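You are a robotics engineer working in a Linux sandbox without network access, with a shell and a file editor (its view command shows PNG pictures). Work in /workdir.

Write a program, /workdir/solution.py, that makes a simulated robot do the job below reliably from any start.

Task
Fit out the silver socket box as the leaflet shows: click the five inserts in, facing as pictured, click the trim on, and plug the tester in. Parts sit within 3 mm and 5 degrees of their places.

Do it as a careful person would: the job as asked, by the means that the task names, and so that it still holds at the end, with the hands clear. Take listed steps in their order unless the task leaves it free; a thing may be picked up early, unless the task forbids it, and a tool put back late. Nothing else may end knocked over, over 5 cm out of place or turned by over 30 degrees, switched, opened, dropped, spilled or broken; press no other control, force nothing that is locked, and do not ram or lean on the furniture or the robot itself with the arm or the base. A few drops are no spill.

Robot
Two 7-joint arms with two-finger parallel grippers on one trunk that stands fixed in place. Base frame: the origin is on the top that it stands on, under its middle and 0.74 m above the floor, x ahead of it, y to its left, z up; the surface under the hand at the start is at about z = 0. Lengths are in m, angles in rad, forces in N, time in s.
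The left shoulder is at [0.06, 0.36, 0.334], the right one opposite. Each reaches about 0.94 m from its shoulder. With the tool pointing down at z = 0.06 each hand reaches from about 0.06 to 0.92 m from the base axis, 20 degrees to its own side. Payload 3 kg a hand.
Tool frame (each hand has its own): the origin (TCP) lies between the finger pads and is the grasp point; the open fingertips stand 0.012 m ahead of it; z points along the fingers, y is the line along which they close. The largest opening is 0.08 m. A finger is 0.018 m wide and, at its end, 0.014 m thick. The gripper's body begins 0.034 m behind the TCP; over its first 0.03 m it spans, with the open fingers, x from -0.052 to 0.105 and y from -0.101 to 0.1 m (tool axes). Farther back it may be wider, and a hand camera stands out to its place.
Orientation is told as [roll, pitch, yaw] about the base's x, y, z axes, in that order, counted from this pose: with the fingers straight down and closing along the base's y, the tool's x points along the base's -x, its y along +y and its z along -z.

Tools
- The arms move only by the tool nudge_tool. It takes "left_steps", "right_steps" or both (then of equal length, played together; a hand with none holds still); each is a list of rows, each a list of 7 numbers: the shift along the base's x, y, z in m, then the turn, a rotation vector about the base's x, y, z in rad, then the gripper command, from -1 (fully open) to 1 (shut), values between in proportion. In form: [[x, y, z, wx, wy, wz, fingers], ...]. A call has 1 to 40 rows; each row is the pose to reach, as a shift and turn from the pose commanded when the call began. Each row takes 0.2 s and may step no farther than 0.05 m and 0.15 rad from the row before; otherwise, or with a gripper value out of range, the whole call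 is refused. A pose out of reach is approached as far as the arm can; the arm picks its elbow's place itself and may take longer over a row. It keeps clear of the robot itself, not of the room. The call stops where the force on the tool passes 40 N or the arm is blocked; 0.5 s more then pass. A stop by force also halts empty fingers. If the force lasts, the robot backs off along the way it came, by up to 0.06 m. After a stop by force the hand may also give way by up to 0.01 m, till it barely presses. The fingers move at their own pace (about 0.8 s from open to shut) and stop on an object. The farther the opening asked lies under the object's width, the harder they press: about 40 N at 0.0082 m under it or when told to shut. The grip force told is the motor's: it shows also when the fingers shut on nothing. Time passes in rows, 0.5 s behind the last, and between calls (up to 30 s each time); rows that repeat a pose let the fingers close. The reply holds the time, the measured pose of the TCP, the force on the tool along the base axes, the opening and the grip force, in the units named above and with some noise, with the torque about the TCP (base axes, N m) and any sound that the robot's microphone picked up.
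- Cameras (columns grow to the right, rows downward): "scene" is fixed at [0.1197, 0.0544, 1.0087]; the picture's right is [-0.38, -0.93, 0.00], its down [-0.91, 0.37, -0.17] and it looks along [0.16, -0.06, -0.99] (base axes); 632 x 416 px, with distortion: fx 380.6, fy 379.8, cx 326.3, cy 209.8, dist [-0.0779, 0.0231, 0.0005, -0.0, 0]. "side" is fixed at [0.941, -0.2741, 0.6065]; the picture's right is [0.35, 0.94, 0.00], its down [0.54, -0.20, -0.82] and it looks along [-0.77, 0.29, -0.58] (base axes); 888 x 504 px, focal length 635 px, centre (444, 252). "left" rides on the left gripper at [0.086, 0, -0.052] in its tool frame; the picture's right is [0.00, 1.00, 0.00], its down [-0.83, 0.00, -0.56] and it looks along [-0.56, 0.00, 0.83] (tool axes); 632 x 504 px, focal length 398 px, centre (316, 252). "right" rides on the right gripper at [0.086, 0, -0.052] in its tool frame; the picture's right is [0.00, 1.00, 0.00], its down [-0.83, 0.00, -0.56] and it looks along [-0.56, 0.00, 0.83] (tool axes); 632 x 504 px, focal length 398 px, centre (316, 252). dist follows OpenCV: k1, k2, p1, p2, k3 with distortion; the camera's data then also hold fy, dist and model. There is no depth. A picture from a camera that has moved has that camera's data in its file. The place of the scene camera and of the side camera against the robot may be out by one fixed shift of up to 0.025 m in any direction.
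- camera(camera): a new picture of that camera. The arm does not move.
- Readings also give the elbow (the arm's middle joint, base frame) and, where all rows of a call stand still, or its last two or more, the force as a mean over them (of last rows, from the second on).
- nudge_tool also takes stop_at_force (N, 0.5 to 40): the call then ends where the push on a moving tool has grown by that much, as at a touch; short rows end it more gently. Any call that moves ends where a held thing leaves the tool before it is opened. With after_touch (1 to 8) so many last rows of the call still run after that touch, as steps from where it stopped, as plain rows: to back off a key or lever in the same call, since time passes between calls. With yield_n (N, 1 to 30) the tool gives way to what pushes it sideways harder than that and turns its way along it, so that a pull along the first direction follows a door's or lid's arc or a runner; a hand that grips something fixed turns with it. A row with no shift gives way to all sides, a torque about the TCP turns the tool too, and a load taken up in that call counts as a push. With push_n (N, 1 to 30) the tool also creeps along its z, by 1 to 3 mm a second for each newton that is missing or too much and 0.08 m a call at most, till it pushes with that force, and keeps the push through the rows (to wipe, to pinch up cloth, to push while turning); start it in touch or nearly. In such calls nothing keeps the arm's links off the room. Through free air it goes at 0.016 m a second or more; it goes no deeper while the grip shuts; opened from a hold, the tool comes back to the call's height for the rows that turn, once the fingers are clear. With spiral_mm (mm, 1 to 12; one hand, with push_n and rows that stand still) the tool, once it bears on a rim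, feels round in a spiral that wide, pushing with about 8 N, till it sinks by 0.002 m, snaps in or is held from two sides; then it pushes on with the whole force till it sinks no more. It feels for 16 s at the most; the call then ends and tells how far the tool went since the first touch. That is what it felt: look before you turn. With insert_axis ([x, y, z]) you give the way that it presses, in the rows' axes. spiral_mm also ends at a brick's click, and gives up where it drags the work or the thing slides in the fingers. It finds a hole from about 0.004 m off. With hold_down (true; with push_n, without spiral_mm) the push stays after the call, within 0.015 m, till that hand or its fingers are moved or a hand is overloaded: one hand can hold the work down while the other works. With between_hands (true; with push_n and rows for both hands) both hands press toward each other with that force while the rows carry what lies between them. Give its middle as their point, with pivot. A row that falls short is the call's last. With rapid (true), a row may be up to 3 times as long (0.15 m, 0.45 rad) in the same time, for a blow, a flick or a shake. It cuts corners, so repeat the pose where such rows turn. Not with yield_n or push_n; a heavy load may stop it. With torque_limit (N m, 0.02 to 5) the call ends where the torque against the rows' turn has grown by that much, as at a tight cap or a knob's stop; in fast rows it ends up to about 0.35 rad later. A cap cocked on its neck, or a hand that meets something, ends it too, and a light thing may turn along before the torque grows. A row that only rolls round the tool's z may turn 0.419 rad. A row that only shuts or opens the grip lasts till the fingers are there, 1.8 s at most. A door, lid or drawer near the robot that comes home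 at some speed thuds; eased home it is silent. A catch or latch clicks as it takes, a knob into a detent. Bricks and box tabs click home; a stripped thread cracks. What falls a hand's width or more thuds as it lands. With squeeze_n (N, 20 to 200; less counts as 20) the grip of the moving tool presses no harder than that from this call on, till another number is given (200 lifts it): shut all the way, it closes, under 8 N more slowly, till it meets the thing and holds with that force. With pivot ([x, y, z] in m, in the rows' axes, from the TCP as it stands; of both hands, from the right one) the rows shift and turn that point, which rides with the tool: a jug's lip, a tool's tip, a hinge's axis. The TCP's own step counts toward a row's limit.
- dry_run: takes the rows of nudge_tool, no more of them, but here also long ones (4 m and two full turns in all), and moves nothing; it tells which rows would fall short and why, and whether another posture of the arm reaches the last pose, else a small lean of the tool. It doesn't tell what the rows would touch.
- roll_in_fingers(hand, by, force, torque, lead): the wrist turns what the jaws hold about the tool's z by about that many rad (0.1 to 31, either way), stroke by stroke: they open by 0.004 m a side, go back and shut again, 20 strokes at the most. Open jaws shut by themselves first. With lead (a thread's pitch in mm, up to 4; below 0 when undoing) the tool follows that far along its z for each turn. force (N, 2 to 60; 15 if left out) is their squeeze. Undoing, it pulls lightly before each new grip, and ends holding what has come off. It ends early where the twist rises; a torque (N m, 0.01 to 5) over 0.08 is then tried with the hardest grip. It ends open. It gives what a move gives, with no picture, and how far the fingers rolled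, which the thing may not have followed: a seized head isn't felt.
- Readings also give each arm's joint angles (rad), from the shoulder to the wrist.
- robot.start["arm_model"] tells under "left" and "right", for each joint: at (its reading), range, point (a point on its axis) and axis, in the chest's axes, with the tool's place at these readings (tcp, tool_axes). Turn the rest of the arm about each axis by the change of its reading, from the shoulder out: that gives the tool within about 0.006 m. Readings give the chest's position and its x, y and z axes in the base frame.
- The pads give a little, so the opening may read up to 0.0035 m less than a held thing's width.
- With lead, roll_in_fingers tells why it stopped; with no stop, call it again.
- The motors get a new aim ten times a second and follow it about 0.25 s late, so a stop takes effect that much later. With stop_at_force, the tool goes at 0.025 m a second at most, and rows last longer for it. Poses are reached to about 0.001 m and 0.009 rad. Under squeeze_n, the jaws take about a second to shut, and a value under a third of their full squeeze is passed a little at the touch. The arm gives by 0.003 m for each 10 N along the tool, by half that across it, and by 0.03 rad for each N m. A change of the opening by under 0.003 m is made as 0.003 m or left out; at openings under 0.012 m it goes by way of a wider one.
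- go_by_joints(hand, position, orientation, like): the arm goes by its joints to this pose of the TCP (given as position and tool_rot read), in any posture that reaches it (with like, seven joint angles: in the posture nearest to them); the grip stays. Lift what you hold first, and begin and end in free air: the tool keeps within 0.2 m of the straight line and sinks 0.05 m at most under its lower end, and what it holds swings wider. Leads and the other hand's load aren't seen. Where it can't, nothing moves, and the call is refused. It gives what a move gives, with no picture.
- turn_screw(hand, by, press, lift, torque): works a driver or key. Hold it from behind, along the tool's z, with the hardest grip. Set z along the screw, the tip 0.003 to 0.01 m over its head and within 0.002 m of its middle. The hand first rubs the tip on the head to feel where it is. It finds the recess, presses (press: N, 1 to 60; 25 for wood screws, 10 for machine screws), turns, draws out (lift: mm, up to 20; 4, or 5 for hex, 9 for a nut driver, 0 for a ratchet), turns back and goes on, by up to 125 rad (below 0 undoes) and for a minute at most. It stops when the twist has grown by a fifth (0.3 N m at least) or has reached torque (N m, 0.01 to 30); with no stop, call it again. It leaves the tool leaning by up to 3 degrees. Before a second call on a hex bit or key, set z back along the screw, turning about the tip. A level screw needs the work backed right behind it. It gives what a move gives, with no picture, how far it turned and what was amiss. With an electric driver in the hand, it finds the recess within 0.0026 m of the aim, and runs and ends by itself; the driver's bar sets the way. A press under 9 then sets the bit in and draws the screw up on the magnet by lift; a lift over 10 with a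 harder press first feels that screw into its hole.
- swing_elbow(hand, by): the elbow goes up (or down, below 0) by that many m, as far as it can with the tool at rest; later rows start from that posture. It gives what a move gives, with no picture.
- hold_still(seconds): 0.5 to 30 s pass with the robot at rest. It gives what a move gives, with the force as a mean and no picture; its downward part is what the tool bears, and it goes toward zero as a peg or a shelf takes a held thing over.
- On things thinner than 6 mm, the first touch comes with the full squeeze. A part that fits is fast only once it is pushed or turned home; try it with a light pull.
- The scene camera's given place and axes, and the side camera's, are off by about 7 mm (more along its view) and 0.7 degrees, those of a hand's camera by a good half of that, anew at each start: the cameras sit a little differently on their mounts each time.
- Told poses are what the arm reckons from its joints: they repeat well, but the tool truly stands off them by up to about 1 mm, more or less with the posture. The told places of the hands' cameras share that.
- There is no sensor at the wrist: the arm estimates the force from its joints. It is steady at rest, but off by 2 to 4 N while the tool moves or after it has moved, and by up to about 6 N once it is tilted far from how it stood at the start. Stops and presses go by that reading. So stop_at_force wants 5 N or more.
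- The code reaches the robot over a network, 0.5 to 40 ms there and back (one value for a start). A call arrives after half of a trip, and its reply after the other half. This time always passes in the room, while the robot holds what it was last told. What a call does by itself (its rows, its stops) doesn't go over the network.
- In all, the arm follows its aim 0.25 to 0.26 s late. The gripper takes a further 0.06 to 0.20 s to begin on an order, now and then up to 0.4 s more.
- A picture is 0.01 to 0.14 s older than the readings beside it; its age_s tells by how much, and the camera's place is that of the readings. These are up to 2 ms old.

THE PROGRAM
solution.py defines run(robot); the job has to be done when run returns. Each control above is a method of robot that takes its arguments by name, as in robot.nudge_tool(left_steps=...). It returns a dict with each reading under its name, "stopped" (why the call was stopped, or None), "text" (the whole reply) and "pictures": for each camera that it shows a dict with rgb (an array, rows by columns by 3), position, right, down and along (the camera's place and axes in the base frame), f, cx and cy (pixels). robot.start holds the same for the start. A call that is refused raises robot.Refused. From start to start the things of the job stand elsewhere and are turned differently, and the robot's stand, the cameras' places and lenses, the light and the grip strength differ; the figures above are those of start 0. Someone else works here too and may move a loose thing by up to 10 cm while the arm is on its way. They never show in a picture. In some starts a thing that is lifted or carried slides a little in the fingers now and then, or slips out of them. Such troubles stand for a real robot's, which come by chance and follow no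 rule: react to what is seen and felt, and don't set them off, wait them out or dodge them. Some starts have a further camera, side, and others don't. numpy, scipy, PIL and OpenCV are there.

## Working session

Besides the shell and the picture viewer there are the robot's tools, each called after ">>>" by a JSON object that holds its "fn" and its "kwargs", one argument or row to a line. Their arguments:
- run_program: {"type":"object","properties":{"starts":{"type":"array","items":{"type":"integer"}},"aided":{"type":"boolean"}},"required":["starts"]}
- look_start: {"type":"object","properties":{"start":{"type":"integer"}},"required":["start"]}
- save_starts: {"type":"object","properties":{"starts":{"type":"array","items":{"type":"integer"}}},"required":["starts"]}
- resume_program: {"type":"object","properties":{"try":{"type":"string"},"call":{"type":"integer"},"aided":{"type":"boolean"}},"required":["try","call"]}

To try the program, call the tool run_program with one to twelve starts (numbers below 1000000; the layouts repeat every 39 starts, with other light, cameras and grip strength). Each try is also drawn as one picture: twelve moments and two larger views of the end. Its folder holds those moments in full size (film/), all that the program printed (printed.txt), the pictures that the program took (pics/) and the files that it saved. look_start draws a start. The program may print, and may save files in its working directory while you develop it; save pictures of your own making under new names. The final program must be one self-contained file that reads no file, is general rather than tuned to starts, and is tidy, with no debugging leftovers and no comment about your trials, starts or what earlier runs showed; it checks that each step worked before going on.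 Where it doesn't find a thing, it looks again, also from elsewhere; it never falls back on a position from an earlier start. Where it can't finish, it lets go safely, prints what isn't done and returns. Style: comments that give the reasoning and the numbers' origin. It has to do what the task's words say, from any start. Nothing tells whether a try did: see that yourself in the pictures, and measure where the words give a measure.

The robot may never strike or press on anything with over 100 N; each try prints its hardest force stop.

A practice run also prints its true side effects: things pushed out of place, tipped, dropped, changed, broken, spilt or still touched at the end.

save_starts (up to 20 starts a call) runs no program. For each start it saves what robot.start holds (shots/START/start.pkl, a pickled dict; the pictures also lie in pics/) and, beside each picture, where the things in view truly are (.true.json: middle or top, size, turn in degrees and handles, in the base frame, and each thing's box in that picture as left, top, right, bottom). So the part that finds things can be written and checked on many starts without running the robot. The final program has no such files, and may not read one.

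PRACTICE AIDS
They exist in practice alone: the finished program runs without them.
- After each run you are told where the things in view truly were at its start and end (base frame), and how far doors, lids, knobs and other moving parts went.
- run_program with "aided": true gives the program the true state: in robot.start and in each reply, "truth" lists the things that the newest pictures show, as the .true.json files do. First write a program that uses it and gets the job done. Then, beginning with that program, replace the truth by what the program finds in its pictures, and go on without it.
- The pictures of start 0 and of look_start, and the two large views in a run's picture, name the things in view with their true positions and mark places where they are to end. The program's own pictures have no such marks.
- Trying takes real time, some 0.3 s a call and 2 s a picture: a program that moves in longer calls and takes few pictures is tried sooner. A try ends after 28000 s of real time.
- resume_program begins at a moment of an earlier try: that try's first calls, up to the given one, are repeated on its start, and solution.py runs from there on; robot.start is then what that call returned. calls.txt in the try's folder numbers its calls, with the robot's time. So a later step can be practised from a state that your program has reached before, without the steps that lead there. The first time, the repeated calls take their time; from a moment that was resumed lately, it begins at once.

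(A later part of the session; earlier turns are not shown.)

```bash
cd /workdir/dev; cat debug.py lib.py ed.py held.py t2.py mkres.py res.py lg.sh ctx.sh t3.py common.py; ls ../runs
```

```text
# ---- DEBUG ONLY
import time as _time, traceback as _tb, pickle as _pk
np.set_printoptions(precision=1,suppress=True,linewidth=220)
_LOG=open('log.txt','w');_S={'n':0,'truth':{}}
def _log(*a): print(*a,file=_LOG,flush=True)
def _p(T): return None if T is None else np.r_[T[:3,3]*1000,Rotation.from_matrix(T[:3,:3]).as_euler('xyz')/DEG]
def _o(a,b): return offset(a,b)*np.repeat([1000,1/DEG],3)
class _Spy:
    def __init__(s,r): s.r=r;s.start=r.start;s.Refused=r.Refused
    def __getattr__(s,k):
        def f(**kw):
            try: r=getattr(s.r,k)(**kw)
            except s.r.Refused as e: _log('   REFUSED',k,e,kw.get('like'),_S['f'].body.joints(kw.get('hand','left')).tolist());raise
            _S['n']+=1
            h=kw.get('hand') or kw.get('camera') or ('left' if 'left_steps' in kw else 'right')
            if k in('camera','dry_run'): _log('  #%d'%_S['n'],k,h)
            else: _log('  #%d t%.0f'%(_S['n'],r['t']),k[:5],h[0],np.array(r[h+'_position'])*1000,np.array(r[h+'_tool_rot'])/DEG,'F',np.array(r[h+'_wrist_force']),'gap %.1f'%(r[h+'_finger_gap']*1000),r['stopped'] or '',('HEARD '+r['heard']) if 'heard' in r else '', ('dq %.2f'%np.abs(np.array(kw['like'])-r[h+'_joint angles']).max()) if 'like' in kw else '')
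            for t in r.get('truth',[]):
                old=_S['truth'].get(t['name']);new=(*t['centre'],t['yaw'],t['tilt'])
                if old!=new: _log('       true',t['name'],new)
                _S['truth'][t['name']]=new
            return r
        return f
def _wrap(owner,name,show):
    old=getattr(owner,name) if owner else globals()[name]
    def f(*a,**k):
        t=_time.process_time();r=old(*a,**k);_log(name,show(r,*a),'(%.1fs)'%(_time.process_time()-t));return r
    setattr(owner,name,f) if owner else globals().__setitem__(name,f)
_nm=lambda sh:[k for k,v in SHAPES.items() if v is sh][0]
_wrap(None,'find',lambda r,n,v,o,th,*a:f'{n} {th} {r.score:.2f} {_p(r.pose)}')
_wrap(None,'refit',lambda r,v,sh,p,o:f'{_nm(sh)} {r.score:.2f} {_p(r.pose)} d{_o(p,r.pose)}')
_wrap(None,'find_held',lambda r,v,sh,t,h:f'{_nm(sh)} {r.score:.2f} d{_o(inverse(h),inverse(t)@r.pose)}')
_wrap(None,'find_leaflet',lambda r,v:f'{r.score:.2f} {_p(r.pose)}')
_wrap(None,'calibrate',lambda r,v,b:f'{len(v)} {r.score:.2f} {_p(r.pose)} mount {_p(v[0].camera.mount)}')
_wrap(Planner,'next_move',lambda r,s,n,*a:f'{n} '+('NONE' if r is None else f'{r.hand} take {_p(s.bench.poses[getattr(r,"name",n)]@r.grip.hold)} goal {_p(r.goal.pose)} slack {r.goal.slack} open {r.grip.opening:.3f}'))
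_wrap(Fitter,'aimed',lambda r,s,n,g,*a:f'{_o(g.pose,r.pose)}')
_pic=Body.picture
def _picture(s,h):
    v=_pic(s,h);_S.setdefault('views',[]).append((_S['n'],h,s.tool(h),s.gap(h),v.camera.mount,v.camera.grey,dict(_S['f'].bench.poses),_S['f'].bench.leaflet,_S['f'].bench.rest,list(_S['f'].fitted),{k:s.joints(k) for k in HANDS}));return v
Body.picture=_picture
_init=Fitter.__init__
def _i(s,r): _init(s,r);_S['f']=s
Fitter.__init__=_i
_ti=Trouble.__init__
def _t(s,*a): _ti(s,*a);_log('TROUBLE',*a)
Trouble.__init__=_t
_fit=Fitter.fit
def _f(s,n): _log('=====',n);return _fit(s,n)
Fitter.fit=_f
_run=run
def run(robot):
    try: _run(_Spy(robot))
    except Exception: _log(_tb.format_exc());raise
    finally: _pk.dump(_S.get('views'),open('views.pkl','wb'))
from common import *
import glob as _g
exec(compile(''.join(open(f).read() for f in sorted(_g.glob('/workdir/dev/parts/*.py'))),'/workdir/dev/all.py','exec'))
open('/workdir/dev/all.py','w').write(''.join(open(f).read() for f in sorted(_g.glob('/workdir/dev/parts/*.py'))))
CAM=pose_at(CAMERA_AT,turn(turn_vector(np.array([[0,1,0],[-.8268,0,-.5625],CAMERA_ALONG]).T)))
def mkview(f,cam,gap=.08):
    p=loadpic(f);told=pose_at(p['position'],turn(turn_vector(np.array([p['right'],p['down'],p['along']]).T)))
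    v=View(p,cam,told@inverse(CAM),gap);v.raw=p['rgb'];v.file=f;return v
TN={'red insert':'red breaker insert','white insert':'white socket insert','black insert':'black socket insert','blue insert':'blue charger insert','green insert':'green network insert','tester':'yellow socket tester','trim':'black trim frame','stand':'tester stand'}
def tpose(T,n):
    t=T.get(TN[n])
    if not t: return None
    R=turn(t['yaw']*DEG*Z)
    if n=='tester': R=R@turn(t['tilt']*DEG*X); return pose_at(t['centre']+R[:,2]*.01,R)
    return pose_at(t['centre'],R)
def err(n,a,b):
    o=min([offset(b@pose_at(axes=turn(k*np.pi*Z)),a) for k in range(1+SHAPES[n].twofold)],key=lambda o:np.linalg.norm(o[3:]))
    return np.round(np.r_[o[:3]*1000,o[3:]/DEG],1)
def draw(v,items,k=2,crop=None,others=()):
    im=cv2.resize(np.clip(v.rgb[:,:,::-1]*150,0,255).astype(np.uint8),None,fx=k,fy=k,interpolation=cv2.INTER_CUBIC)
    for n,p in items:
        m=match(v,SHAPES[n],p,others,3)
        for uv,mi,tr in zip(v.project(m.edges['point']),m.miss,m.trust):
            cv2.circle(im,tuple(((uv+.5)*k-.5).round().astype(int).tolist()),1,(0,255,0) if tr>.5 and abs(mi)<1 else (0,255,255) if tr>.5 else (255,0,255),-1)
    if crop is not None:
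        c=((v.project(items[0][1][:3,3])+.5)*k);im=cv2.getRectSubPix(im,(crop,crop),tuple(c.tolist()))
    return im[::-1,::-1]
def runviews(run):
    d=sorted(glob.glob(f'/workdir/runs/{run}*'))[0];L=pickle.load(open(d+'/views.pkl','rb'))
    fs=[f for f in sorted(glob.glob(d+'/pics/*.png'),key=lambda f:int(f.split('/')[-1].split('_')[0])) if '/000_' not in f]
    return {l[0]:(f,l) for f,l in zip(fs[-len(L):],L)}
def getview(RV,n,s=0):
    f,(k,h,tool,gap,mount,grey,poses,leaf,rest,fitted,q)=RV[n];c=Camera();c.mount=mount;c.grey=grey
    v=View(loadpic(f),c,tool,gap);v.tool=tool;v.hand=h;v.q=q;v.fitted=fitted;v.file=f;v.gap=gap
    S=start(s);arms={h:Arm(S['arm_model'][h],pose_at(S['chest position'])) for h in HANDS}
    b=Bench([a.shoulder for a in arms.values()]);b.poses=dict(poses);b.leaflet=leaf;b.rest=rest;v.bench=b;v.arms=arms
    return v
def pp(T): return None if T is None else np.round(np.r_[T[:3,3]*1000,Rotation.from_matrix(T[:3,:3]).as_euler('xyz')/DEG],1)
def sub(part,old,new,end=None):
    import glob
    p=glob.glob(f'/workdir/dev/parts/{part}_*')[0];s=open(p).read()
    assert s.count(old)==1,(s.count(old),old)
    i=s.index(old);j=i+len(old) if end is None else s.index(end,i+1)
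    open(p,'w').write(s[:i]+new+s[j:])
from t3 import *
import re,copy
def heldviews(runs):
    """sequences of in-hand views: (name,[views]) ; first is on the bench"""
    out=[]
    for d in sorted(sum([glob.glob(f'/workdir/runs/{r}*') for r in runs],[])):
        run=d.split('/')[-1];s=int(run.split('start')[1]);RV=runviews(run+'/../'+run if 0 else run);L=open(d+'/log.txt').read();cur=None
        for m in re.finditer(r'(next_move)|#(\d+) camera \w+\n(?:       true.*\n)*find_held ([a-z ]+) 0',L):
            if m[1]: cur=None;continue
            if cur is None: cur=(m[3],[]);out.append(cur)
            v=getview(RV,int(m[2]),0);v.id=f'{run}#{m[2]}';cur[1].append(v)
    return out
def anyedge(s):
    s=copy.copy(s);s.edges=s.edges.copy();s.edges['colour'][s.edges['kind']==OUTLINE]=METAL;return s
from lib import *
import time
BOX={0:(.3,-.025),1:(.3,.075),2:(.25,.025),3:(.3,-.025),4:(.3,.125),5:(.25,.175),6:(.3,-.025),7:(.3,.075),8:(.3,-.025),9:(.3,.025),10:(.3,-.125),11:(.3,-.025),12:(.3,.075),13:(.25,.125),14:(.3,-.025),15:(.3,-.025),16:(.25,.025),17:(.3,-.025),18:(.3,.075),19:(.3,.075),20:(.3,-.025),21:(.25,.025),22:(.3,.125),23:(.25,.025),24:(.3,-.025),25:(.3,.175),26:(.3,.075),27:(.3,-.125)}
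def world(s):
    S=start(s);T=truth(s)
    arms={h:Arm(S['arm_model'][h],pose_at(S['chest position'])) for h in HANDS}
    b=Bench([a.shoulder for a in arms.values()])
    b.poses={n:tpose(T,n) for n in TN if tpose(T,n) is not None}
    b.poses['box']=pose_at([*BOX[s],BOX_TOP],FACING)
    b.poses.setdefault('stand',pose_at([BOX[s][0]-.055,BOX[s][1]-.22,.0125],FACING))
    t=T['socket box leaflet'];R=turn(t['yaw']*DEG*Z);b.leaflet=pose_at(np.r_[t['centre'][:2],0]-R[:,1]*.0965,R)
    b.rest=shifted(b.poses['trim'],-.016*Z)
    return arms,b,Planner(arms,b)
if __name__=='__main__':
  for s in map(int,sys.argv[1:]):
    arms,b,P=world(s);now={h:PARK for h in HANDS};o=[];t00=time.time()
    for n in [*INSERTS,'trim','tester']:
        w=n[:4]+':'
        for k in range(3):
            p=P.next_move(n,now,[])
            if not p: w+='NONE';break
            jp=P.joint_path(p.hand,now[p.hand],p.posture,.08)
            w+='%s%.0f/%.0f%s%s '%(p.hand[0],lean_of(b.poses[n]@p.grip.hold)/DEG,lean_of(p.goal.pose@p.grip.hold)/DEG,'' if p.grip.opening-p.grip.width>.009 else 'tight','NOPATH' if jp is None else '+'*(len(jp)-1))
            b.poses[n]=p.goal.pose
            if p.goal.slack: break
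        b.poses[n]=b.seat(n);o.append(w)
    print(s,*o,'%.0fs'%(time.time()-t00),flush=True)
# mkres.py run camcall snippet.py -> res.py (restores the state stored at that camera call, then runs snippet(f))
import sys,glob,pickle,base64
d=glob.glob(f'/workdir/runs/{sys.argv[1]}*')[0];L=pickle.load(open(d+'/views.pkl','rb'));n=int(sys.argv[2])
L=[l for l in L if l[0]<=n];cams={l[1]:(l[4].tolist(),l[5].tolist()) for l in L};l=L[-1]
st=dict(cams=cams,poses={k:v.tolist() for k,v in l[6].items()},leaf=l[7].tolist(),rest=l[8].tolist(),fitted=l[9])
open('/workdir/dev/res.py','w').write(f'''
_ST={st!r}
{open(sys.argv[3]).read()}
def _run(robot):
    f=Fitter(robot)
    for h,(m,g) in _ST['cams'].items(): f.body.cameras[h].mount=np.array(m);f.body.cameras[h].grey=np.array(g,np.float32)
    f.bench.poses={{k:np.array(v) for k,v in _ST['poses'].items()}};f.bench.leaflet=np.array(_ST['leaf']);f.bench.rest=np.array(_ST['rest']);f.fitted=_ST['fitted']
    for h in HANDS: f.body.asked_gap[h]=f.body.gap(h)
    snippet(f)
''')

_ST={'cams': {'left': ([[0.9999936534158086, -0.00294858729295662, 0.0019997402529164034, -0.005801135921857358], [0.0029278413010424627, 0.999942676369782, 0.010299112571139853, -4.58455281417903e-05], [-0.002029993453001607, -0.010293192284850983, 0.9999449631450563, -0.0029860840187423397], [0.0, 0.0, 0.0, 1.0]], [102.0, 98.0, 86.0]), 'right': ([[0.9999982220352323, 0.0009397568772399301, 0.0016348649444045728, 0.0057278594502176315], [-0.0009426545228314198, 0.9999979847502543, 0.00177253995180788, 0.001741139630591072], [-0.0016331958931335153, -0.0017740779131283576, 0.9999970926551401, 0.004720528090969966], [0.0, 0.0, 0.0, 1.0]], [93.0, 88.0, 79.0])}, 'poses': {'box': [[-0.0006624537731831759, 0.9999997529553105, 0.00023504109554999255, 0.30028367228064246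], [-0.9999992934998093, -0.0006622214482363102, -0.0009871487404975092, 0.12509747744862923], [-0.0009869928473729642, -0.00023569486990124934, 0.9999994851463913, 0.04201872838104923], [0.0, 0.0, 0.0, 1.0]], 'trim': [[-0.15972350019542064, -0.9871617471346249, 0.00029745493842567896, 0.42343394291440284], [0.9871613727227634, -0.15972370281458215, -0.0008734777100580732, 0.026679598097466308], [0.0009097743865299072, 0.00015412110814630277, 0.9999995742785349, 0.015101033160457557], [0.0, 0.0, 0.0, 1.0]], 'stand': [[0.008870625155222984, 0.9999606480096387, -0.00012017279428005281, 0.24348987238102338], [-0.9999606281785547, 0.008870596896963992, -0.00023367379471873553, -0.09232492052208488], [-0.0002325985947737777, 0.00012224089549980224, 0.9999999654775282, 0.012391285348715673], [0.0, 0.0, 0.0, 1.0]], 'tester': [[0.9319607150961128, 0.0007211196743242057, -0.36255855458664427, 0.1515036072840927], [-0.362559218934829, 0.0013139791151248513, -0.931959809339572, -0.14782759696871461], [-0.00019566018545749697, 0.9999988767220189, 0.0014860255016346364, 0.017969537943876228], [0.0, 0.0, 0.0, 1.0]], 'red insert': [[-0.0006624537731831759, 0.9999997529553105, 0.00023504109554999255, 0.30034998202100244], [-0.9999992934998093, -0.0006622214482363102, -0.0009871487404975092, 0.2291082626087549], [-0.0009869928473729642, -0.00023569486990124934, 0.9999994851463913, 0.031121381300565715], [0.0, 0.0, 0.0, 1.0]], 'white insert': [[-0.0006624537731831759, 0.9999997529553105, 0.00023504109554999255, 0.3003155344247969], [-0.9999992934998093, -0.0006622214482363102, -0.0009871487404975092, 0.17710829934676478], [-0.0009869928473729642, -0.00023569486990124934, 0.9999994851463913, 0.031070057672502323], [0.0, 0.0, 0.0, 1.0]], 'blue insert': [[0.7213811030798657, -0.6925382058390048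, 0.0003709077625483484, 0.4190784547323621], [0.6925381252824884, 0.7213811982639176, 0.0003343972648234316, 0.31979236081147755], [-0.000499148768010806, 1.5639898762738455e-05, 0.9999998753029427, 0.018948838535451863], [0.0, 0.0, 0.0, 1.0]], 'green insert': [[-0.8937636623468659, 0.4485309400935512, -0.0025517929212231115, 0.21733885682928777], [-0.44852733194199096, -0.8937671466398223, -0.001876189838277755, 0.05219307523736457], [-0.0031222378699739682, -0.0005323214304924368, 0.999994984119709, 0.01889306284856361], [0.0, 0.0, 0.0, 1.0]], 'black insert': [[-0.0017633029489717651, 0.999985863782121, 0.005016273381103737, 0.30026415757393454], [-0.9999979549971497, -0.0017682477076947267, 0.0009814792722594853, 0.12511885677736725], [0.0009903354117619535, -0.005014532477515252, 0.999986936764577, 0.039431970818608046], [0.0, 0.0, 0.0, 1.0]]}, 'leaf': [[0.003999989333342088, 0.9999920000106666, 0.0, 0.4950000000000001], [-0.9999920000106666, 0.003999989333342088, 0.0, 0.21700000000000053], [0.0, 0.0, 1.0, 0.0], [0.0, 0.0, 0.0, 1.0]], 'rest': [[-0.15972350019542064, -0.9871617471346249, 0.00029745493842567896, 0.42343394291440284], [0.9871613727227634, -0.15972370281458215, -0.0008734777100580732, 0.026679598097466308], [0.0009097743865299072, 0.00015412110814630277, 0.9999995742785349, 0.0], [0.0, 0.0, 0.0, 1.0]], 'fitted': ['red insert', 'white insert']}
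def snippet(f):
    b=f.body;h='left';a=f.arms[h];R=b.robot
    np.set_printoptions(precision=2)
    def go(q,t,like=None):
        r=b.go(h,a.pose(q),q if like is None else like);print(t,q,r,b.joints(h) if r else '');return r
    q0=b.joints(h);print(q0)
    p=np.array([-1.14,.85,1.58,2.83,-1.31,.82,-3.11])
    for k in range(2): go(p,'again')
    rng=np.random.default_rng(0)
    for k in range(6):
        if go(p+rng.normal(0,.003,7),'tiny'): b.go(h,a.pose(q0),q0)
    for j in range(7):
        for d in (-.15,.15):
            q=p+d*np.eye(7)[j]
            if a.pose(q)[2,3]>.085 and go(q,f'j{j} {d} z {a.pose(q)[2,3]:.3f}'): b.go(h,a.pose(q0),q0)
    T=a.pose(p)
    try:
        r=R.go_by_joints(hand=h,position=T[:3,3].tolist(),orientation=Rotation.from_matrix(T[:3,:3]@DOWN).as_euler("xyz").tolist());print('nolike',r['left_joint angles'])
    except R.Refused as e: print('nolike',e)

def _run(robot):
    f=Fitter(robot)
    for h,(m,g) in _ST['cams'].items(): f.body.cameras[h].mount=np.array(m);f.body.cameras[h].grey=np.array(g,np.float32)
    f.bench.poses={k:np.array(v) for k,v in _ST['poses'].items()};f.bench.leaflet=np.array(_ST['leaf']);f.bench.rest=np.array(_ST['rest']);f.fitted=_ST['fitted']
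    for h in HANDS: f.body.asked_gap[h]=f.body.gap(h)
    snippet(f)
#!/bin/sh
# lg.sh run [from-pattern]: condensed log
awk -v p="${2:-.}" '$0~p{on=1} on' /workdir/runs/$1*/log.txt | grep -v '^       true \|go_by.*  dq 0.0\| camera ' | sed 's/stopped in row \([0-9]*\) ([a-z]* hand): the force on the tool changed.*tool got/TOUCH r\1/; s/; the commanded pose is now the measured one//; s/  */ /g; s/(0.[0-9]s)//' | cut -c1-170
#!/bin/sh
# ctx.sh run pattern before after [count]
grep -v ' camera \|true socket box\|true trim rest\|true keypad' /workdir/runs/$1*/log.txt | grep -B$3 -A$4 -m${5:-1} "$2" | sed 's/stopped in row \([0-9]*\) ([a-z]* hand): the force on the tool changed.*tool got/TOUCH r\1/; s/; the commanded pose is now the measured one//; s/  */ /g; s/(0.[0-9]s)//' | cut -c1-170
from lib import *
RV=runviews('017');ims=[]
def over(v,n,p,k=4,size=(900,1000),others=(),c=None):
    im=cv2.resize(np.clip(255*(np.clip(v.rgb[:,:,::-1],0,9)/1.6)**.8,0,255).astype(np.uint8),None,fx=k,fy=k,interpolation=cv2.INTER_CUBIC)
    m=match(v,SHAPES[n],p,others,3)
    for uv in v.project(m.edges['point']): cv2.circle(im,tuple(((uv+.5)*k-.5).round().astype(int).tolist()),2,(255,0,255),-1)
    c=((v.project(m.edges['point']).mean(0)+.5)*k);return cv2.getRectSubPix(im,size,tuple(c.tolist()))[::-1,::-1]
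if __name__=='__main__':
    T={'yellow socket tester':dict(centre=np.array([.419,-.231,.018]),yaw=11.2,tilt=90)}
    p=tpose(T,'tester');print(pp(p))
    for k,z in ((312,6),(317,4)):
        v=getview(RV,k,1);f=refine([v],SHAPES['tester'],p,(),np.array([.01,.01,1e-5,1e-5,1e-5,.1]));print(f.score,pp(f.pose))
        ims.append(over(v,'tester',f.pose,z,(850,1050)))
    cv2.imwrite('../v/a.png',np.hstack(ims))
import json,pickle,glob,numpy as np,cv2,sys
sys.path.insert(0,'/workdir/dev'); sys.path.insert(0,'/workdir')
from mont import mont
def truth(s):
    T={}
    for f in glob.glob(f'/workdir/shots/{s}/pics/*.true.json'):
        for t in json.load(open(f))['things']: T[t['name']]=t
    return T
def start(s): return pickle.load(open(f'/workdir/shots/{s}/start.pkl','rb'))
def loadpic(png):
    d=json.load(open(png[:-4]+'.json'))
    for k in ('position','right','down','along','dist'):
        if k in d: d[k]=np.array(d[k],float)
    d['rgb']=cv2.imread(png)[:,:,::-1].copy()
    return d
def proj(p,P):
    P=np.asarray(P,float)-p['position']
    x=P@p['right'];y=P@p['down'];z=np.maximum(P@p['along'],1e-4)
    x=x/z;y=y/z
    if 'dist' in p:
        k1,k2,p1,p2,k3=p['dist'];r=x*x+y*y;g=1+k1*r+k2*r*r+k3*r**3
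        x,y=x*g+2*p1*x*y+p2*(r+2*x*x),y*g+p1*(r+2*y*y)+2*p2*x*y
    return np.stack([p['cx']+p['f']*x,p['cy']+p.get('fy',p['f'])*y],-1)
def rect(p,o,u,v,w,h,res):
    a,b=np.meshgrid((np.arange(int(w/res))+.5)*res-w/2,(np.arange(int(h/res))+.5)*res-h/2)
    P=np.array(o)+a[...,None]*np.array(u)+b[...,None]*np.array(v)
    m=proj(p,P).astype(np.float32)
    return cv2.remap(p['rgb'],m[...,0],m[...,1],cv2.INTER_CUBIC)
def ray(p,uv):
    if 'dist' in p:
        K=np.array([[p['f'],0,p['cx']],[0,p['fy'],p['cy']],[0,0,1]])
        x,y=cv2.undistortPoints(np.array([[uv]],float),K,p['dist'])[0,0]
    else: x,y=(uv[0]-p['cx'])/p['f'],(uv[1]-p['cy'])/p['f']
    d=p['along']+x*p['right']+y*p['down']; return d/np.linalg.norm(d)
def onz(p,uv,z):
    d=ray(p,uv); return p['position']+d*(z-p['position'][2])/d[2]
def tri(obs):
    A=np.zeros((3,3));b=np.zeros(3)
    for p,uv in obs:
        d=ray(p,uv);M=np.eye(3)-np.outer(d,d);A+=M;b+=M@p['position']
    return np.linalg.solve(A,b)
np.set_printoptions(precision=4,suppress=True,linewidth=200)
003_start0
004_start10
005_start1
005_start11
005_start12
005_start2
005_start3
005_start5
005_start6
005_start9
006_start0
007_start0
008_start0
009_start0
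010_start1
011_start1
012_start1
013_start1
014_start1
015_start1
016_start1
017_start1
018_start1
019_start0
019_start11
019_start14
019_start3
019_start4
019_start7
020_start4
021_start4
```

View /workdir/start0/pics/000_side.png

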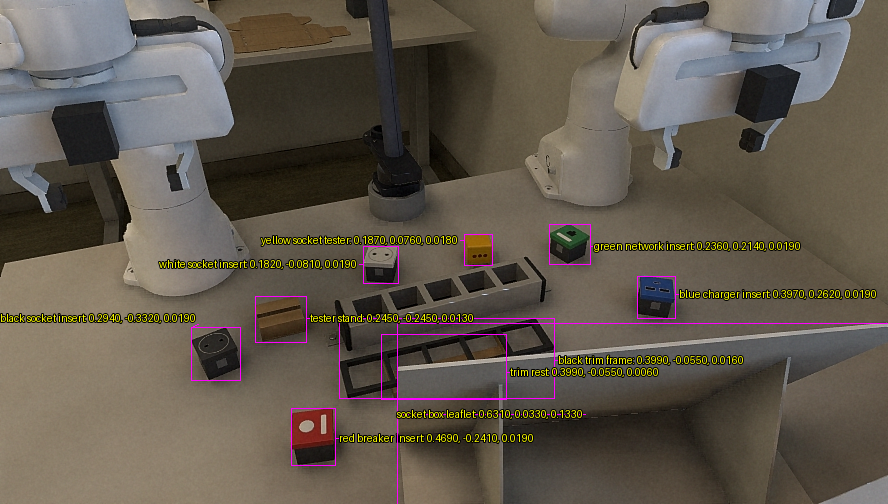

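```bash
cd /workdir; for r in 0 3 4 7 11 14; do echo "== $r"; cat runs/019_start$r/printed.txt | uniq -c | head -30; done; dev/lg.sh 019_start7 | head -150
```

```text
== 0
      1 black insert: it left the fingers
      1 Stopped: the black insert could not be fitted.
      1 Not parked: the left arm has no clear way.
      1 Not fitted: black insert, blue insert, green insert, trim, tester
== 3
      1 red insert: the fingers did not close on it
      1 black insert: the left arm was held up
      1 black insert: the arm did not get there
      1 black insert: no way to take it
      3 black insert: things do not lie as they did
      1 black insert: the left arm was held up
      1 black insert: the arm did not get there
      1 black insert: no way to take it
      1 black insert: the left arm was held up
      1 black insert: the arm did not get there
      1 black insert: no way to take it
      1 black insert: the left arm was held up
      1 Stopped: the black insert could not be fitted.
      1 Not fitted: black insert, blue insert, green insert, trim, tester
== 4
     13 black insert: the left arm was held up
      1 Stopped: the black insert could not be fitted.
      1 Not fitted: black insert, blue insert, green insert, trim, tester
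== 7
      1 All parts are fitted.
== 11
      1 white insert: the fingers did not close on it
      1 green insert: no way to carry it
     12 green insert: the right arm was held up
      1 Stopped: the green insert could not be fitted.
      1 Not fitted: green insert, trim, tester
== 14
      1 red insert: no way to carry it
      2 blue insert: things do not lie as they did
      1 trim: the fingers have less room than it seemed
     12 trim: no way to take it
      1 Stopped: the trim could not be fitted.
      1 Not fitted: trim, tester
 #1 t1 nudge l [608.1 -14.8 419.8] [ 0. 0. -0.1] F [-1.5 -0.4 -1.4] gap 80.0 
 #2 t3 nudge r [ 455.8 -486.9 420.7] [ 0. -0.1 0. ] F [-0.6 -0.5 -1.1] gap 80.0 
find_leaflet 0.30 [513. 61. 0. 0. 0. -79.8] 
calibrate 3 0.84 [299.8 74.7 42.1 0. 0.1 -89.9] mount [-0.1 0.9 8.9 0.2 -0.1 -0.1] 
calibrate 3 0.86 [299.8 73.8 42.1 -0. 0.1 -90. ] mount [ 2.2 -2.2 -9.9 -0. -0. -0.1] (1.0s)
refit trim 0.77 [392.5 12.6 12.7 -0. 0. 83.8] d[ 0.7 -1.4 -3.2 -0.1 -0. -0. ] 
find trim False 0.77 [392.5 12.6 12.7 -0. 0. 83.8] (1.3s)
refit trim 0.87 [391.5 8.2 14.7 0. 0. 83.8] d[ 0.2 -0.2 -1.1 -0.1 -0. -0. ] 
find trim False 0.87 [391.5 8.2 14.7 0. 0. 83.8] (1.2s)
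refit trim 0.95 [390.8 9.5 15.2 0. -0.1 83.8] d[ 0.2 0.3 -0.8 0.1 -0. 0. ] 
find trim False 0.95 [390.8 9.5 15.2 0. -0.1 83.8] (1.3s)
refit trim 0.97 [390.4 9.6 15.4 0. -0. 83.9] d[ 0.1 0.1 -0.5 0. -0. 0. ] 
find trim False 0.97 [390.4 9.6 15.4 0. -0. 83.9] (1.3s)
find stand False 0.82 [ 244.9 -146.2 12.5 -0. -0. -90. ] 
find stand False 0.75 [ 245. -145.9 12.3 0. -0. 89.8] 
find stand False 0.88 [ 243.9 -144.5 12.3 -0.1 0. -89.8] 
find stand False 0.86 [ 244. -144.8 12.3 -0.1 -0. -89.7] 
find tester False 0.00 None 
find tester False 0.00 None 
find tester False 0.85 [ 219.2 -252.6 17.8 90. 0. 87. ] 
find tester False 0.88 [ 219.6 -252.1 17.8 90. -0. 87.4] 
find red insert False 0.00 None 
find red insert False 0.87 [ 373.2 -251. 18.9 -0. 0. -124.7] 
find red insert False 0.92 [ 372.5 -249.9 19. -0.1 0. -124.5] 
find red insert False 0.94 [ 372.6 -249.5 19. -0. 0. -124.4] 
find white insert False 0.80 [335.8 350.5 19. -0.1 -0. -59. ] 
find white insert False 0.86 [336. 350.9 18.9 -0.1 0. -58.7] 
find white insert False 0.12 [422.5 151.8 19. -0. -0. 56.2] 
find white insert False 0.08 [ 406.1 -123. 19. 0. -0. -170.5] 
find blue insert False 0.80 [250.2 268.6 19. -0. 0. -7.6] 
find blue insert False 0.75 [250. 268.9 18.9 -0. 0. -8. ] 
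find blue insert False 0.00 None 
find blue insert False 0.00 None 
find green insert False 0.89 [223.7 47.2 18.9 0.1 -0. 39.9] 
find green insert False 0.90 [224.1 47.5 19. 0. -0.1 40.3] 
find green insert False 0.89 [223. 48.7 18.9 -0. 0. 40.6] 
find green insert False 0.83 [222.6 48.8 19. -0. 0. 40.1] 
find black insert False 0.75 [154.9 -48.7 18.9 0. 0. -95.3] 
find black insert False 0.22 [ 369.7 -235. 19. 0. 0. -123.2] 
find black insert False 0.78 [154. -47.9 18.9 -0. 0. 84.8] 
find black insert False 0.23 [245.7 22.6 19. -0. -0. 89.7] 
===== red insert
next_move red insert right take [ 373.1 -248.9 36.9 180. -15. -124.4] goal [299.8 177.9 31.3 -0. 0.1 -90. ] slack 0.018000000000000002 open 0.061 
refit red insert 0.89 [ 373.4 -250.3 18.8 -0.1 -0.1 -124.6] d[ 0.8 -0.8 -0.2 -0.1 0.1 -0.2] 
 #32 t62 nudge r [ 383.9 -232.9 109.1] [ 0. 15.1 55.7] F [0.2 0.2 0.1] gap 61.0 
 #33 t65 nudge r [ 378.8 -241.6 70.4] [ 0. 15.2 55.2] F [-0.4 -0.1 -0.9] gap 61.0 
 #34 t68 nudge r [ 374.8 -250.5 36.9] [ 0. 15.2 55.7] F [ 0.1 0.1 -1.1] gap 61.0 
 #35 t69 nudge r [ 374.8 -250.5 36.8] [ 0.1 15.2 55.7] F [ 0. 0.1 -1. ] gap 44.2 
find_held red insert 0.95 d[-0.2 -0.4 -0.4 0. 0. -0. ] 
 #37 t71 nudge r [ 378.3 -244.3 105.2] [ 0. 15.2 55.6] F [-0.4 0.3 0.2] gap 44.2 
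find_held red insert 0.90 d[-0.1 0. 0.6 0. 0. -0. ] 
 #39 t78 nudge r [299.3 178.6 104.8] [ 0.2 14.9 89.7] F [ 0.5 0.2 -0.5] gap 44.2 
find_held red insert 0.87 d[-0.1 -0.7 -0.4 -0. 0. -0. ] 
aimed [ 0.9 1. 0.2 0. -0. 0. ] 
 #41 t80 nudge r [300.1 178.4 82.3] [ 0.2 14.9 90.2] F [-0.2 -0.7 -0.4] gap 44.2 
find_held red insert 0.88 d[-0.1 0.6 -0.3 -0. 0. -0. ] 
aimed [0.6 1.2 0.2 0. 0. 0. ] 
 #43 t81 nudge r [299.7 179.2 82.5] [ 0.2 14.9 90.2] F [-0.3 -0.4 0.1] gap 44.2 
 #44 t82 nudge r [299.5 179. 82.3] [-0.2 14.7 90.1] F [-0.4 -0.9 -0.1] gap 44.2 
 #45 t83 nudge r [299.5 179. 82.3] [-0.2 14.6 90.1] F [-0.3 -0.9 0.1] gap 44.2 
 #46 t83 nudge r [300.3 180. 82. ] [-0.1 15.3 90.1] F [-0.8 -0.9 0. ] gap 44.2 
 #47 t84 nudge r [300.2 178.2 82. ] [ 0.2 14.9 90.2] F [-0.3 -0.3 -0.2] gap 44.2 
 #48 t85 nudge r [300.4 179.6 82.6] [ 0.2 14.9 90.2] F [0. 0. 0.2] gap 44.2 
 #49 t90 nudge r [300.3 179.2 57.8] [ 0.2 14.9 90.2] F [ 1.2 -1.1 -0.3] gap 44.2 
 #50 t91 nudge r [300.4 179.3 57.7] [ 0.2 14.9 90.2] F [ 1.3 -1. 0. ] gap 53.2 
 #51 t93 nudge r [299.6 195. 116.2] [ 0.2 14.9 90.3] F [-0.9 -0.8 0.7] gap 53.2 
 #53 t96 nudge r [299.7 177.7 125.2] [-0.2 -0.1 90.1] F [ 0.7 -0.1 0.7] gap 80.0 
refit red insert 0.96 [300.4 179.2 31.9 -0. -0. -90. ] d[ 0.6 1.4 0.6 -0.1 0. -0. ] 
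refit red insert 0.37 [301.6 186.2 35.6 2.1 11.1 -91.9] d[ 0.9 7. -4.5 11. -2.4 -2.3] 
 #55 t97 nudge r [299.7 177.7 125.1] [-0.2 -0.1 90.1] F [ 0.6 -0.2 0.7] gap 53.0 
 #56 t99 nudge r [300.5 177.8 92.2] [ 0.2 0.2 90.1] F [ 0.2 -0.3 -0.6] gap 53.0 
 #57 t102 nudge r [299.1 177.7 57.6] [-0.2 -0.1 89.6] F [0.6 0.4 0.8] gap 53.0 
 #58 t104 nudge r [299.6 177.8 57.9] [ 0. -0.4 89.6] F [ 0.9 -0.4 1.3] gap 43.8 
 #59 t110 nudge r [299.8 177.8 56.2] [-0.1 -0.5 89.7] F [ 0.6 -0.1 1.1] gap 43.8 TOUCH r28 HEARD snap 
 #60 t112 nudge r [299.3 177.3 56.1] [-0.1 -0.5 89.7] F [ 0.6 -0.3 0.9] gap 52.8 
 #61 t114 nudge r [298.9 177.1 116. ] [-0.1 -0.5 89.7] F [ 0.6 0.6 -0.2] gap 52.8 
 #63 t116 nudge r [299.7 174.4 120.6] [ 0. 4.1 89.8] F [ 1.1 0.2 -0.7] gap 79.8 
refit red insert 0.97 [300.4 179.3 30.6 -0. 0. -90. ] d[ 0.6 1.5 -0.7 -0.1 0. -0. ] 
refit red insert 0.97 [300.4 179.3 30.6 -0. 0. -90. ] d[-0. 0.1 -1.3 0. -0. 0. ] 
===== white insert
next_move white insert right take [336. 350.9 36.9 179.9 0. -58.7] goal [299.8 125.9 31.2 -0. 0.1 -90. ] slack 0.018000000000000002 open 0.061 
refit white insert 0.82 [335.6 350.9 19.1 -0. -0.1 -59. ] d[-0.3 0. 0.2 -0.1 -0.1 -0.3] 
 #67 t121 nudge r [335.5 351. 111.6] [ 0.1 0.2 121.2] F [0.4 0.5 1.5] gap 60.8 
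 #68 t123 nudge r [335.9 351. 72.7] [ 0.1 0.2 121.2] F [-0.4 -0.2 0.8] gap 60.8 
 #69 t126 nudge r [335.9 351.1 36.8] [ 0.1 0.2 120.7] F [ 0.3 -0.9 0. ] gap 60.8 
 #70 t128 nudge r [335.9 351. 36.8] [ 0.1 0.2 120.7] F [ 0.5 -0.8 0. ] gap 44.2 
find_held white insert 0.67 d[ 0.5 -0.6 -1.1 0. -0. -0. ] 
 #72 t130 nudge r [335.6 350.5 103.6] [ 0.1 0.1 120.7] F [-0.1 -1.5 -0.1] gap 44.2 
find_held white insert 0.73 d[-0.3 -0.1 0. 0. -0. -0. ] 
 #74 t137 nudge r [299.6 126.5 104.6] [-0.1 -0.3 90.4] F [-0.2 0.6 -0.4] gap 44.2 
find_held white insert 0.63 d[ 0.5 0.1 0.2 0. -0. -0. ] 
aimed [ 0.6 1.1 0. -0. 0. 0.1] 
 #76 t139 nudge r [299.3 127.6 81. ] [-0.1 -0.3 90. ] F [ 0.6 -0.9 -0.5] gap 44.2 
find_held white insert 0.62 d[-0.1 0.3 -0.3 0. -0. -0. ] 
aimed [ 0.5 1. 0.3 0. -0. 0.1] 
 #78 t140 nudge r [299.4 127.8 81. ] [ 0. 0.4 90. ] F [ 0.2 -0.9 -0.9] gap 44.2 
 #79 t141 nudge r [300.5 127.5 80.8] [ 0.1 0.4 89.9] F [ 0. -0.6 0. ] gap 44.2 
 #80 t142 nudge r [299.6 127.2 80.9] [-0.1 -0.3 90. ] F [ 0.5 -0.5 -1.1] gap 44.2 
 #81 t144 nudge r [300.1 127.6 76.6] [ 0. -0.4 90.1] F [ 0. -1.6 -0.7] gap 44.2 TOUCH r8 
 #82 t147 nudge r [299.7 127. 54.4] [ 0. 0. 89.7] F [-0.2 -0.5 0.4] gap 44.2 stopped in row 2 (right hand): it sank and bears again, or is held from two sides 
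 #83 t149 nudge r [299.7 127. 54.4] [ 0. 0. 89.7] F [ 0.1 -0.3 0.1] gap 53.2 
 #84 t150 nudge r [299.7 126.6 113.8] [ 0. 0. 89.7] F [ 1.1 -0.6 -1.6] gap 53.2 
 #86 t153 nudge r [299.3 125.7 122.4] [ 0. 0. 90.2] F [ 0.5 -1.6 -0.7] gap 80.0 
refit white insert 0.84 [300.3 127.3 32.3 -0. -0. -89.5] d[ 0.5 1.5 1.1 -0.1 0. 0.5] 
refit white insert 0.84 [300.3 127.3 32.3 -0. -0. -89.5] d[ 0.3 0.9 -5.1 -0.1 0. 0.8] 
 #88 t154 nudge r [299.3 125.7 122.3] [ 0. 0. 90.2] F [ 0.5 -1.6 -0.7] gap 53.0 
 #89 t156 nudge r [300. 125.7 92.7] [ 0. 0. 89.7] F [-0.2 -0.1 0.7] gap 53.0 
 #90 t159 nudge r [300.3 125.9 57.1] [ 0. 0. 90.2] F [ 0.4 -0.4 0. ] gap 53.0 
 #91 t160 nudge r [300.2 126. 57.2] [ 0. 0. 90.2] F [ 0.7 -0.1 0. ] gap 43.8 
 #92 t166 nudge r [300. 125.8 56.1] [ 0.1 -0.1 90. ] F [ 0.4 -0.7 0.8] gap 43.8 TOUCH r25 HEARD snap 
 #93 t167 nudge r [300. 125.8 56.1] [ 0.1 -0.1 90. ] F [ 0.8 -0.2 0.4] gap 52.8 
 #94 t169 nudge r [300.1 125.8 115.9] [ 0. -0.1 90. ] F [ 0.8 1.2 -0.9] gap 52.8 
 #96 t171 nudge r [299.8 122.4 119.5] [-0.2 4.2 90.1] F [ 0.7 -0.7 -1.3] gap 79.8 
refit white insert 0.83 [300.5 127.1 31.3 0. -0. -89.9] d[ 0.7 1.3 0.1 -0.1 -0. 0.1] 
refit white insert 0.83 [300.5 127.1 31.3 0. -0. -89.9] d[ 0.2 -0.2 -1. -0. -0. -0.4] 
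===== black insert
next_move black insert left take [154. -47.9 36.9 180. 0. -5.2] goal [299.8 73.9 31.1 0. -0.1 90. ] slack 0.018000000000000002 open 0.061 
refit green insert 0.82 [223.4 46.8 19.9 0. 0.2 40.7] d[-0.7 -0.7 0.9 -0.1 0.2 0.3] 
refit black insert 0.77 [154.3 -49.2 19.5 -0.1 0.1 84.7] d[ 0.3 -1.4 0.5 -0. -0. -0.1] 
 #103 t183 nudge l [153.7 -47.9 111.8] [ 0. 0.1 174.8] F [-1.1 0. -0.5] gap 61.0 
 #104 t185 nudge l [154.1 -48.9 72.9] [ -0.1 0.1 174.8] F [-2. -0.2 -0.5] gap 61.0 
 #105 t188 nudge l [154.6 -49.1 37.2] [ 0.3 -0.3 174.8] F [-2.1 -0.6 0.3] gap 61.0 
 #106 t189 nudge l [154.5 -49.1 37.1] [ 0.3 -0.3 174.8] F [-2.2 -0.7 0.4] gap 44.3 
find_held black insert 0.79 d[-0. -0.3 -0.7 -0. 0. 0. ] 
 #108 t191 nudge l [155. -49.5 104.4] [ 0.2 -0.3 174.8] F [-0.9 0.2 -1.9] gap 44.3 
find_held black insert 0.78 d[ 0. -0.1 -0.5 0. 0. -0. ] 
 #110 t198 nudge l [299.5 73.4 103.7] [ -0.2 0.2 179.6] F [-1.5 0.3 -1.2] gap 44.3 
find_held black insert 0.73 d[-0.5 0.3 0.5 -0. 0. -0. ] 
aimed [-0.1 -0.2 0.6 -0.1 -0. -0.1] 
 #112 t201 nudge l [300.1 73.7 82.1] [ 0.1 -0.2 -179.8] F [-0.5 -0.1 -0.9] gap 44.3 
find_held black insert 0.69 d[ 0. -0. 0. -0. 0. 0.] 
aimed [ 0. -0.3 0.6 -0.1 0. -0.1] 
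 #114 t202 nudge l [300.1 73.9 82.1] [ 0.1 -0.3 179.6] F [-1.1 0. -0.5] gap 44.3 
 #115 t203 nudge l [300.2 73.9 82.1] [ 0.1 -0.2 179.7] F [-1. 0.1 -0.5] gap 44.3 
 #116 t204 nudge l [300.6 73.3 81.8] [ -0.1 0. -179.9] F [-1.5 0.3 -0.2] gap 44.3 
 #117 t204 nudge l [300.5 73.3 81.8] [ -0.1 0. -179.9] F [-1.5 0.4 -0.2] gap 44.3 
 #118 t206 nudge l [300.6 73.4 77. ] [ -0.1 0. -179.9] F [-0.8 1. -0.1] gap 44.3 TOUCH r8 
 #119 t209 nudge l [300.5 73. 61.7] [ -1.7 0. 180. ] F [-0.6 -0.3 0.2] gap 44.3 stopped in row 2 (left hand): it sank and bears again, or is held from two sides 
 #120 t211 nudge l [300.5 73. 61.7] [ -1.8 0. 180. ] F [-1.6 -0.4 -0.1] gap 53.3 
 #121 t213 nudge l [300.1 71.8 122. ] [ -1.7 0. 180. ] F [-1.3 0.5 -1.4] gap 53.3 
 #123 t217 nudge l [299.8 73.4 129.6] [-0.1 -0.2 90. ] F [-1.1 0.9 -0.4] gap 80.0 
refit black insert 0.81 [300. 74.2 32.6 -0. -0. -90.1] d[ 0.2 0.4 1.4 -0.1 0. -0. ] 
refit black insert 0.31 [303.7 81.8 38.9 12.7 17. -92.6] d[ 3.7 8.2 -5.5 -20. -28. 172.4] 
 #125 t219 nudge l [299.8 73.4 129.6] [-0.1 -0.2 90. ] F [-1. 1. -0.4] gap 53.0 
 #126 t221 nudge l [299.6 73.8 92.8] [ 0.3 0. 90. ] F [-0.6 -0.3 -0.3] gap 53.0 
 #127 t224 nudge l [299.9 74.4 57. ] [-0.1 0.1 90.1] F [-1.5 0.3 0.7] gap 53.0 
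 #128 t226 nudge l [300. 74.4 57. ] [-0.1 0.1 90.1] F [-1.3 0.4 1.1] gap 43.8 
 #129 t231 nudge l [300.1 74.5 55.9] [-0.1 0.2 90. ] F [-1.3 -0.5 1.3] gap 43.8 TOUCH r24 HEARD snap 
 #130 t232 nudge l [300.1 74.5 55.9] [-0.1 0.1 90. ] F [-1.5 0.1 -0.6] gap 52.8 
 #131 t234 nudge l [299.4 74.3 116. ] [-0.1 0.2 90. ] F [-0.7 -0.1 -0.2] gap 52.8 
```

```bash
cd /workdir; cat runs/020_start4/printed.txt runs/021_start4/printed.txt; grep -h REFUSED runs/019_start*/log.txt | cut -c1-420 | uniq | head -20
```

```text
[-1.1   0.73  1.6   2.82 -1.21  0.79 -3.12]
target [-1.14  0.85  1.58  2.83 -1.31  0.82 -3.11] False [-1.1   0.73  1.6   2.82 -1.21  0.79 -3.12]
same [-1.1   0.73  1.6   2.82 -1.21  0.79 -3.12] True [-1.1   0.73  1.61  2.82 -1.21  0.8  -3.12]
j0 -0.1 z 0.117 [-1.2   0.73  1.6   2.82 -1.21  0.79 -3.12] True [-1.2   0.74  1.6   2.82 -1.21  0.8  -3.12]
back [-1.1   0.73  1.6   2.82 -1.21  0.79 -3.12] True [-1.1   0.73  1.6   2.82 -1.21  0.8  -3.12]
j0 0.1 z 0.117 [-1.    0.73  1.6   2.82 -1.21  0.79 -3.12] True [-1.    0.73  1.61  2.82 -1.21  0.8  -3.13]
back [-1.1   0.73  1.6   2.82 -1.21  0.79 -3.12] True [-1.1   0.74  1.6   2.82 -1.21  0.8  -3.12]
j1 -0.1 z 0.108 [-1.1   0.63  1.6   2.82 -1.21  0.79 -3.12] True [-1.1   0.65  1.6   2.82 -1.21  0.81 -3.12]
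back [-1.1   0.73  1.6   2.82 -1.21  0.79 -3.12] True [-1.1   0.74  1.61  2.82 -1.22  0.81 -3.12]
j1 0.1 z 0.128 [-1.1   0.83  1.6   2.82 -1.21  0.79 -3.12] True [-1.1   0.84  1.6   2.82 -1.22  0.8  -3.12]
back [-1.1   0.73  1.6   2.82 -1.21  0.79 -3.12] True [-1.1   0.74  1.6   2.82 -1.23  0.81 -3.11]
j2 -0.1 z 0.096 [-1.1   0.73  1.5   2.82 -1.21  0.79 -3.12] False [-1.1   0.74  1.6   2.82 -1.23  0.81 -3.11]
j2 0.1 z 0.138 [-1.1   0.73  1.7   2.82 -1.21  0.79 -3.12] True [-1.09  0.75  1.7   2.82 -1.22  0.82 -3.11]
back [-1.1   0.73  1.6   2.82 -1.21  0.79 -3.12] True [-1.1   0.75  1.6   2.82 -1.22  0.81 -3.12]
j3 -0.1 z 0.137 [-1.1   0.73  1.6   2.72 -1.21  0.79 -3.12] True [-1.1   0.75  1.6   2.72 -1.22  0.81 -3.12]
back [-1.1   0.73  1.6   2.82 -1.21  0.79 -3.12] True [-1.1   0.75  1.6   2.82 -1.23  0.81 -3.11]
j3 0.1 z 0.100 [-1.1   0.73  1.6   2.92 -1.21  0.79 -3.12] False [-1.1   0.75  1.6   2.82 -1.23  0.81 -3.11]
j4 -0.1 z 0.117 [-1.1   0.73  1.6   2.82 -1.31  0.79 -3.12] False [-1.1   0.75  1.6   2.82 -1.23  0.81 -3.11]
j4 0.1 z 0.117 [-1.1   0.73  1.6   2.82 -1.11  0.79 -3.12] True [-1.1   0.75  1.6   2.82 -1.13  0.81 -3.11]
back [-1.1   0.73  1.6   2.82 -1.21  0.79 -3.12] True [-1.1   0.73  1.6   2.82 -1.21  0.79 -3.12]
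j5 -0.1 z 0.126 [-1.1   0.73  1.6   2.82 -1.21  0.69 -3.12] True [-1.1   0.74  1.6   2.82 -1.23  0.71 -3.11]
back [-1.1   0.73  1.6   2.82 -1.21  0.79 -3.12] True [-1.1   0.71  1.61  2.82 -1.2   0.78 -3.13]
j5 0.1 z 0.109 [-1.1   0.73  1.6   2.82 -1.21  0.89 -3.12] True [-1.1   0.74  1.6   2.82 -1.22  0.9  -3.12]
back [-1.1   0.73  1.6   2.82 -1.21  0.79 -3.12] True [-1.1   0.74  1.6   2.82 -1.22  0.81 -3.12]
j6 -0.1 z 0.117 [-1.1   0.73  1.6   2.82 -1.21  0.79 -3.22] True [-1.1   0.74  1.6   2.82 -1.22  0.81 -3.21]
back [-1.1   0.73  1.6   2.82 -1.21  0.79 -3.12] True [-1.1   0.73  1.6   2.82 -1.21  0.79 -3.12]
j6 0.1 z 0.117 [-1.1   0.73  1.6   2.82 -1.21  0.79 -3.02] True [-1.1   0.73  1.6   2.82 -1.22  0.8  -3.02]
back [-1.1   0.73  1.6   2.82 -1.21  0.79 -3.12] True [-1.1   0.75  1.6   2.82 -1.23  0.81 -3.12]
every row is in reach
same up [-1.26  0.86  1.84  2.83 -1.08  0.97 -3.19] True [-1.25  0.87  1.84  2.83 -1.09  0.99 -3.19]
target [-1.14  0.85  1.58  2.83 -1.31  0.82 -3.11] False [-1.25  0.87  1.84  2.83 -1.09  0.99 -3.19]
[-1.1   0.73  1.6   2.82 -1.21  0.79 -3.12]
again [-1.14  0.85  1.58  2.83 -1.31  0.82 -3.11] False 
again [-1.14  0.85  1.58  2.83 -1.31  0.82 -3.11] False 
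tiny [-1.14  0.85  1.58  2.83 -1.31  0.82 -3.11] False 
tiny [-1.14  0.85  1.58  2.83 -1.31  0.81 -3.11] False 
tiny [-1.14  0.85  1.58  2.83 -1.31  0.82 -3.11] False 
tiny [-1.14  0.85  1.58  2.83 -1.31  0.82 -3.11] False 
tiny [-1.14  0.85  1.58  2.83 -1.31  0.82 -3.11] False 
tiny [-1.14  0.85  1.58  2.83 -1.31  0.82 -3.11] False 
j0 -0.15 z 0.120 [-1.29  0.85  1.58  2.83 -1.31  0.82 -3.11] False 
j0 0.15 z 0.120 [-0.99  0.85  1.58  2.83 -1.31  0.82 -3.11] False 
j1 -0.15 z 0.106 [-1.14  0.7   1.58  2.83 -1.31  0.82 -3.11] False 
j1 0.15 z 0.140 [-1.14  1.    1.58  2.83 -1.31  0.82 -3.11] False 
j2 -0.15 z 0.085 [-1.14  0.85  1.43  2.83 -1.31  0.82 -3.11] False 
j2 0.15 z 0.157 [-1.14  0.85  1.73  2.83 -1.31  0.82 -3.11] False 
j3 -0.15 z 0.148 [-1.14  0.85  1.58  2.68 -1.31  0.82 -3.11] True [-1.14  0.84  1.58  2.68 -1.3   0.81 -3.12]
j3 0.15 z 0.100 [-1.14  0.85  1.58  2.98 -1.31  0.82 -3.11] False 
j4 -0.15 z 0.121 [-1.14  0.85  1.58  2.83 -1.46  0.82 -3.11] False 
j4 0.15 z 0.121 [-1.14  0.85  1.58  2.83 -1.16  0.82 -3.11] False 
j5 -0.15 z 0.138 [-1.14  0.85  1.58  2.83 -1.31  0.67 -3.11] False 
j5 0.15 z 0.107 [-1.14  0.85  1.58  2.83 -1.31  0.97 -3.11] False 
j6 -0.15 z 0.120 [-1.14  0.85  1.58  2.83 -1.31  0.82 -3.26] False 
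j6 0.15 z 0.120 [-1.14  0.85  1.58  2.83 -1.31  0.82 -2.96] False 
nolike [-0.485, -0.789, 1.522, 2.829, 1.332, 0.848, 1.436]
   REFUSED go_by_joints it found no way there; nothing moved
```

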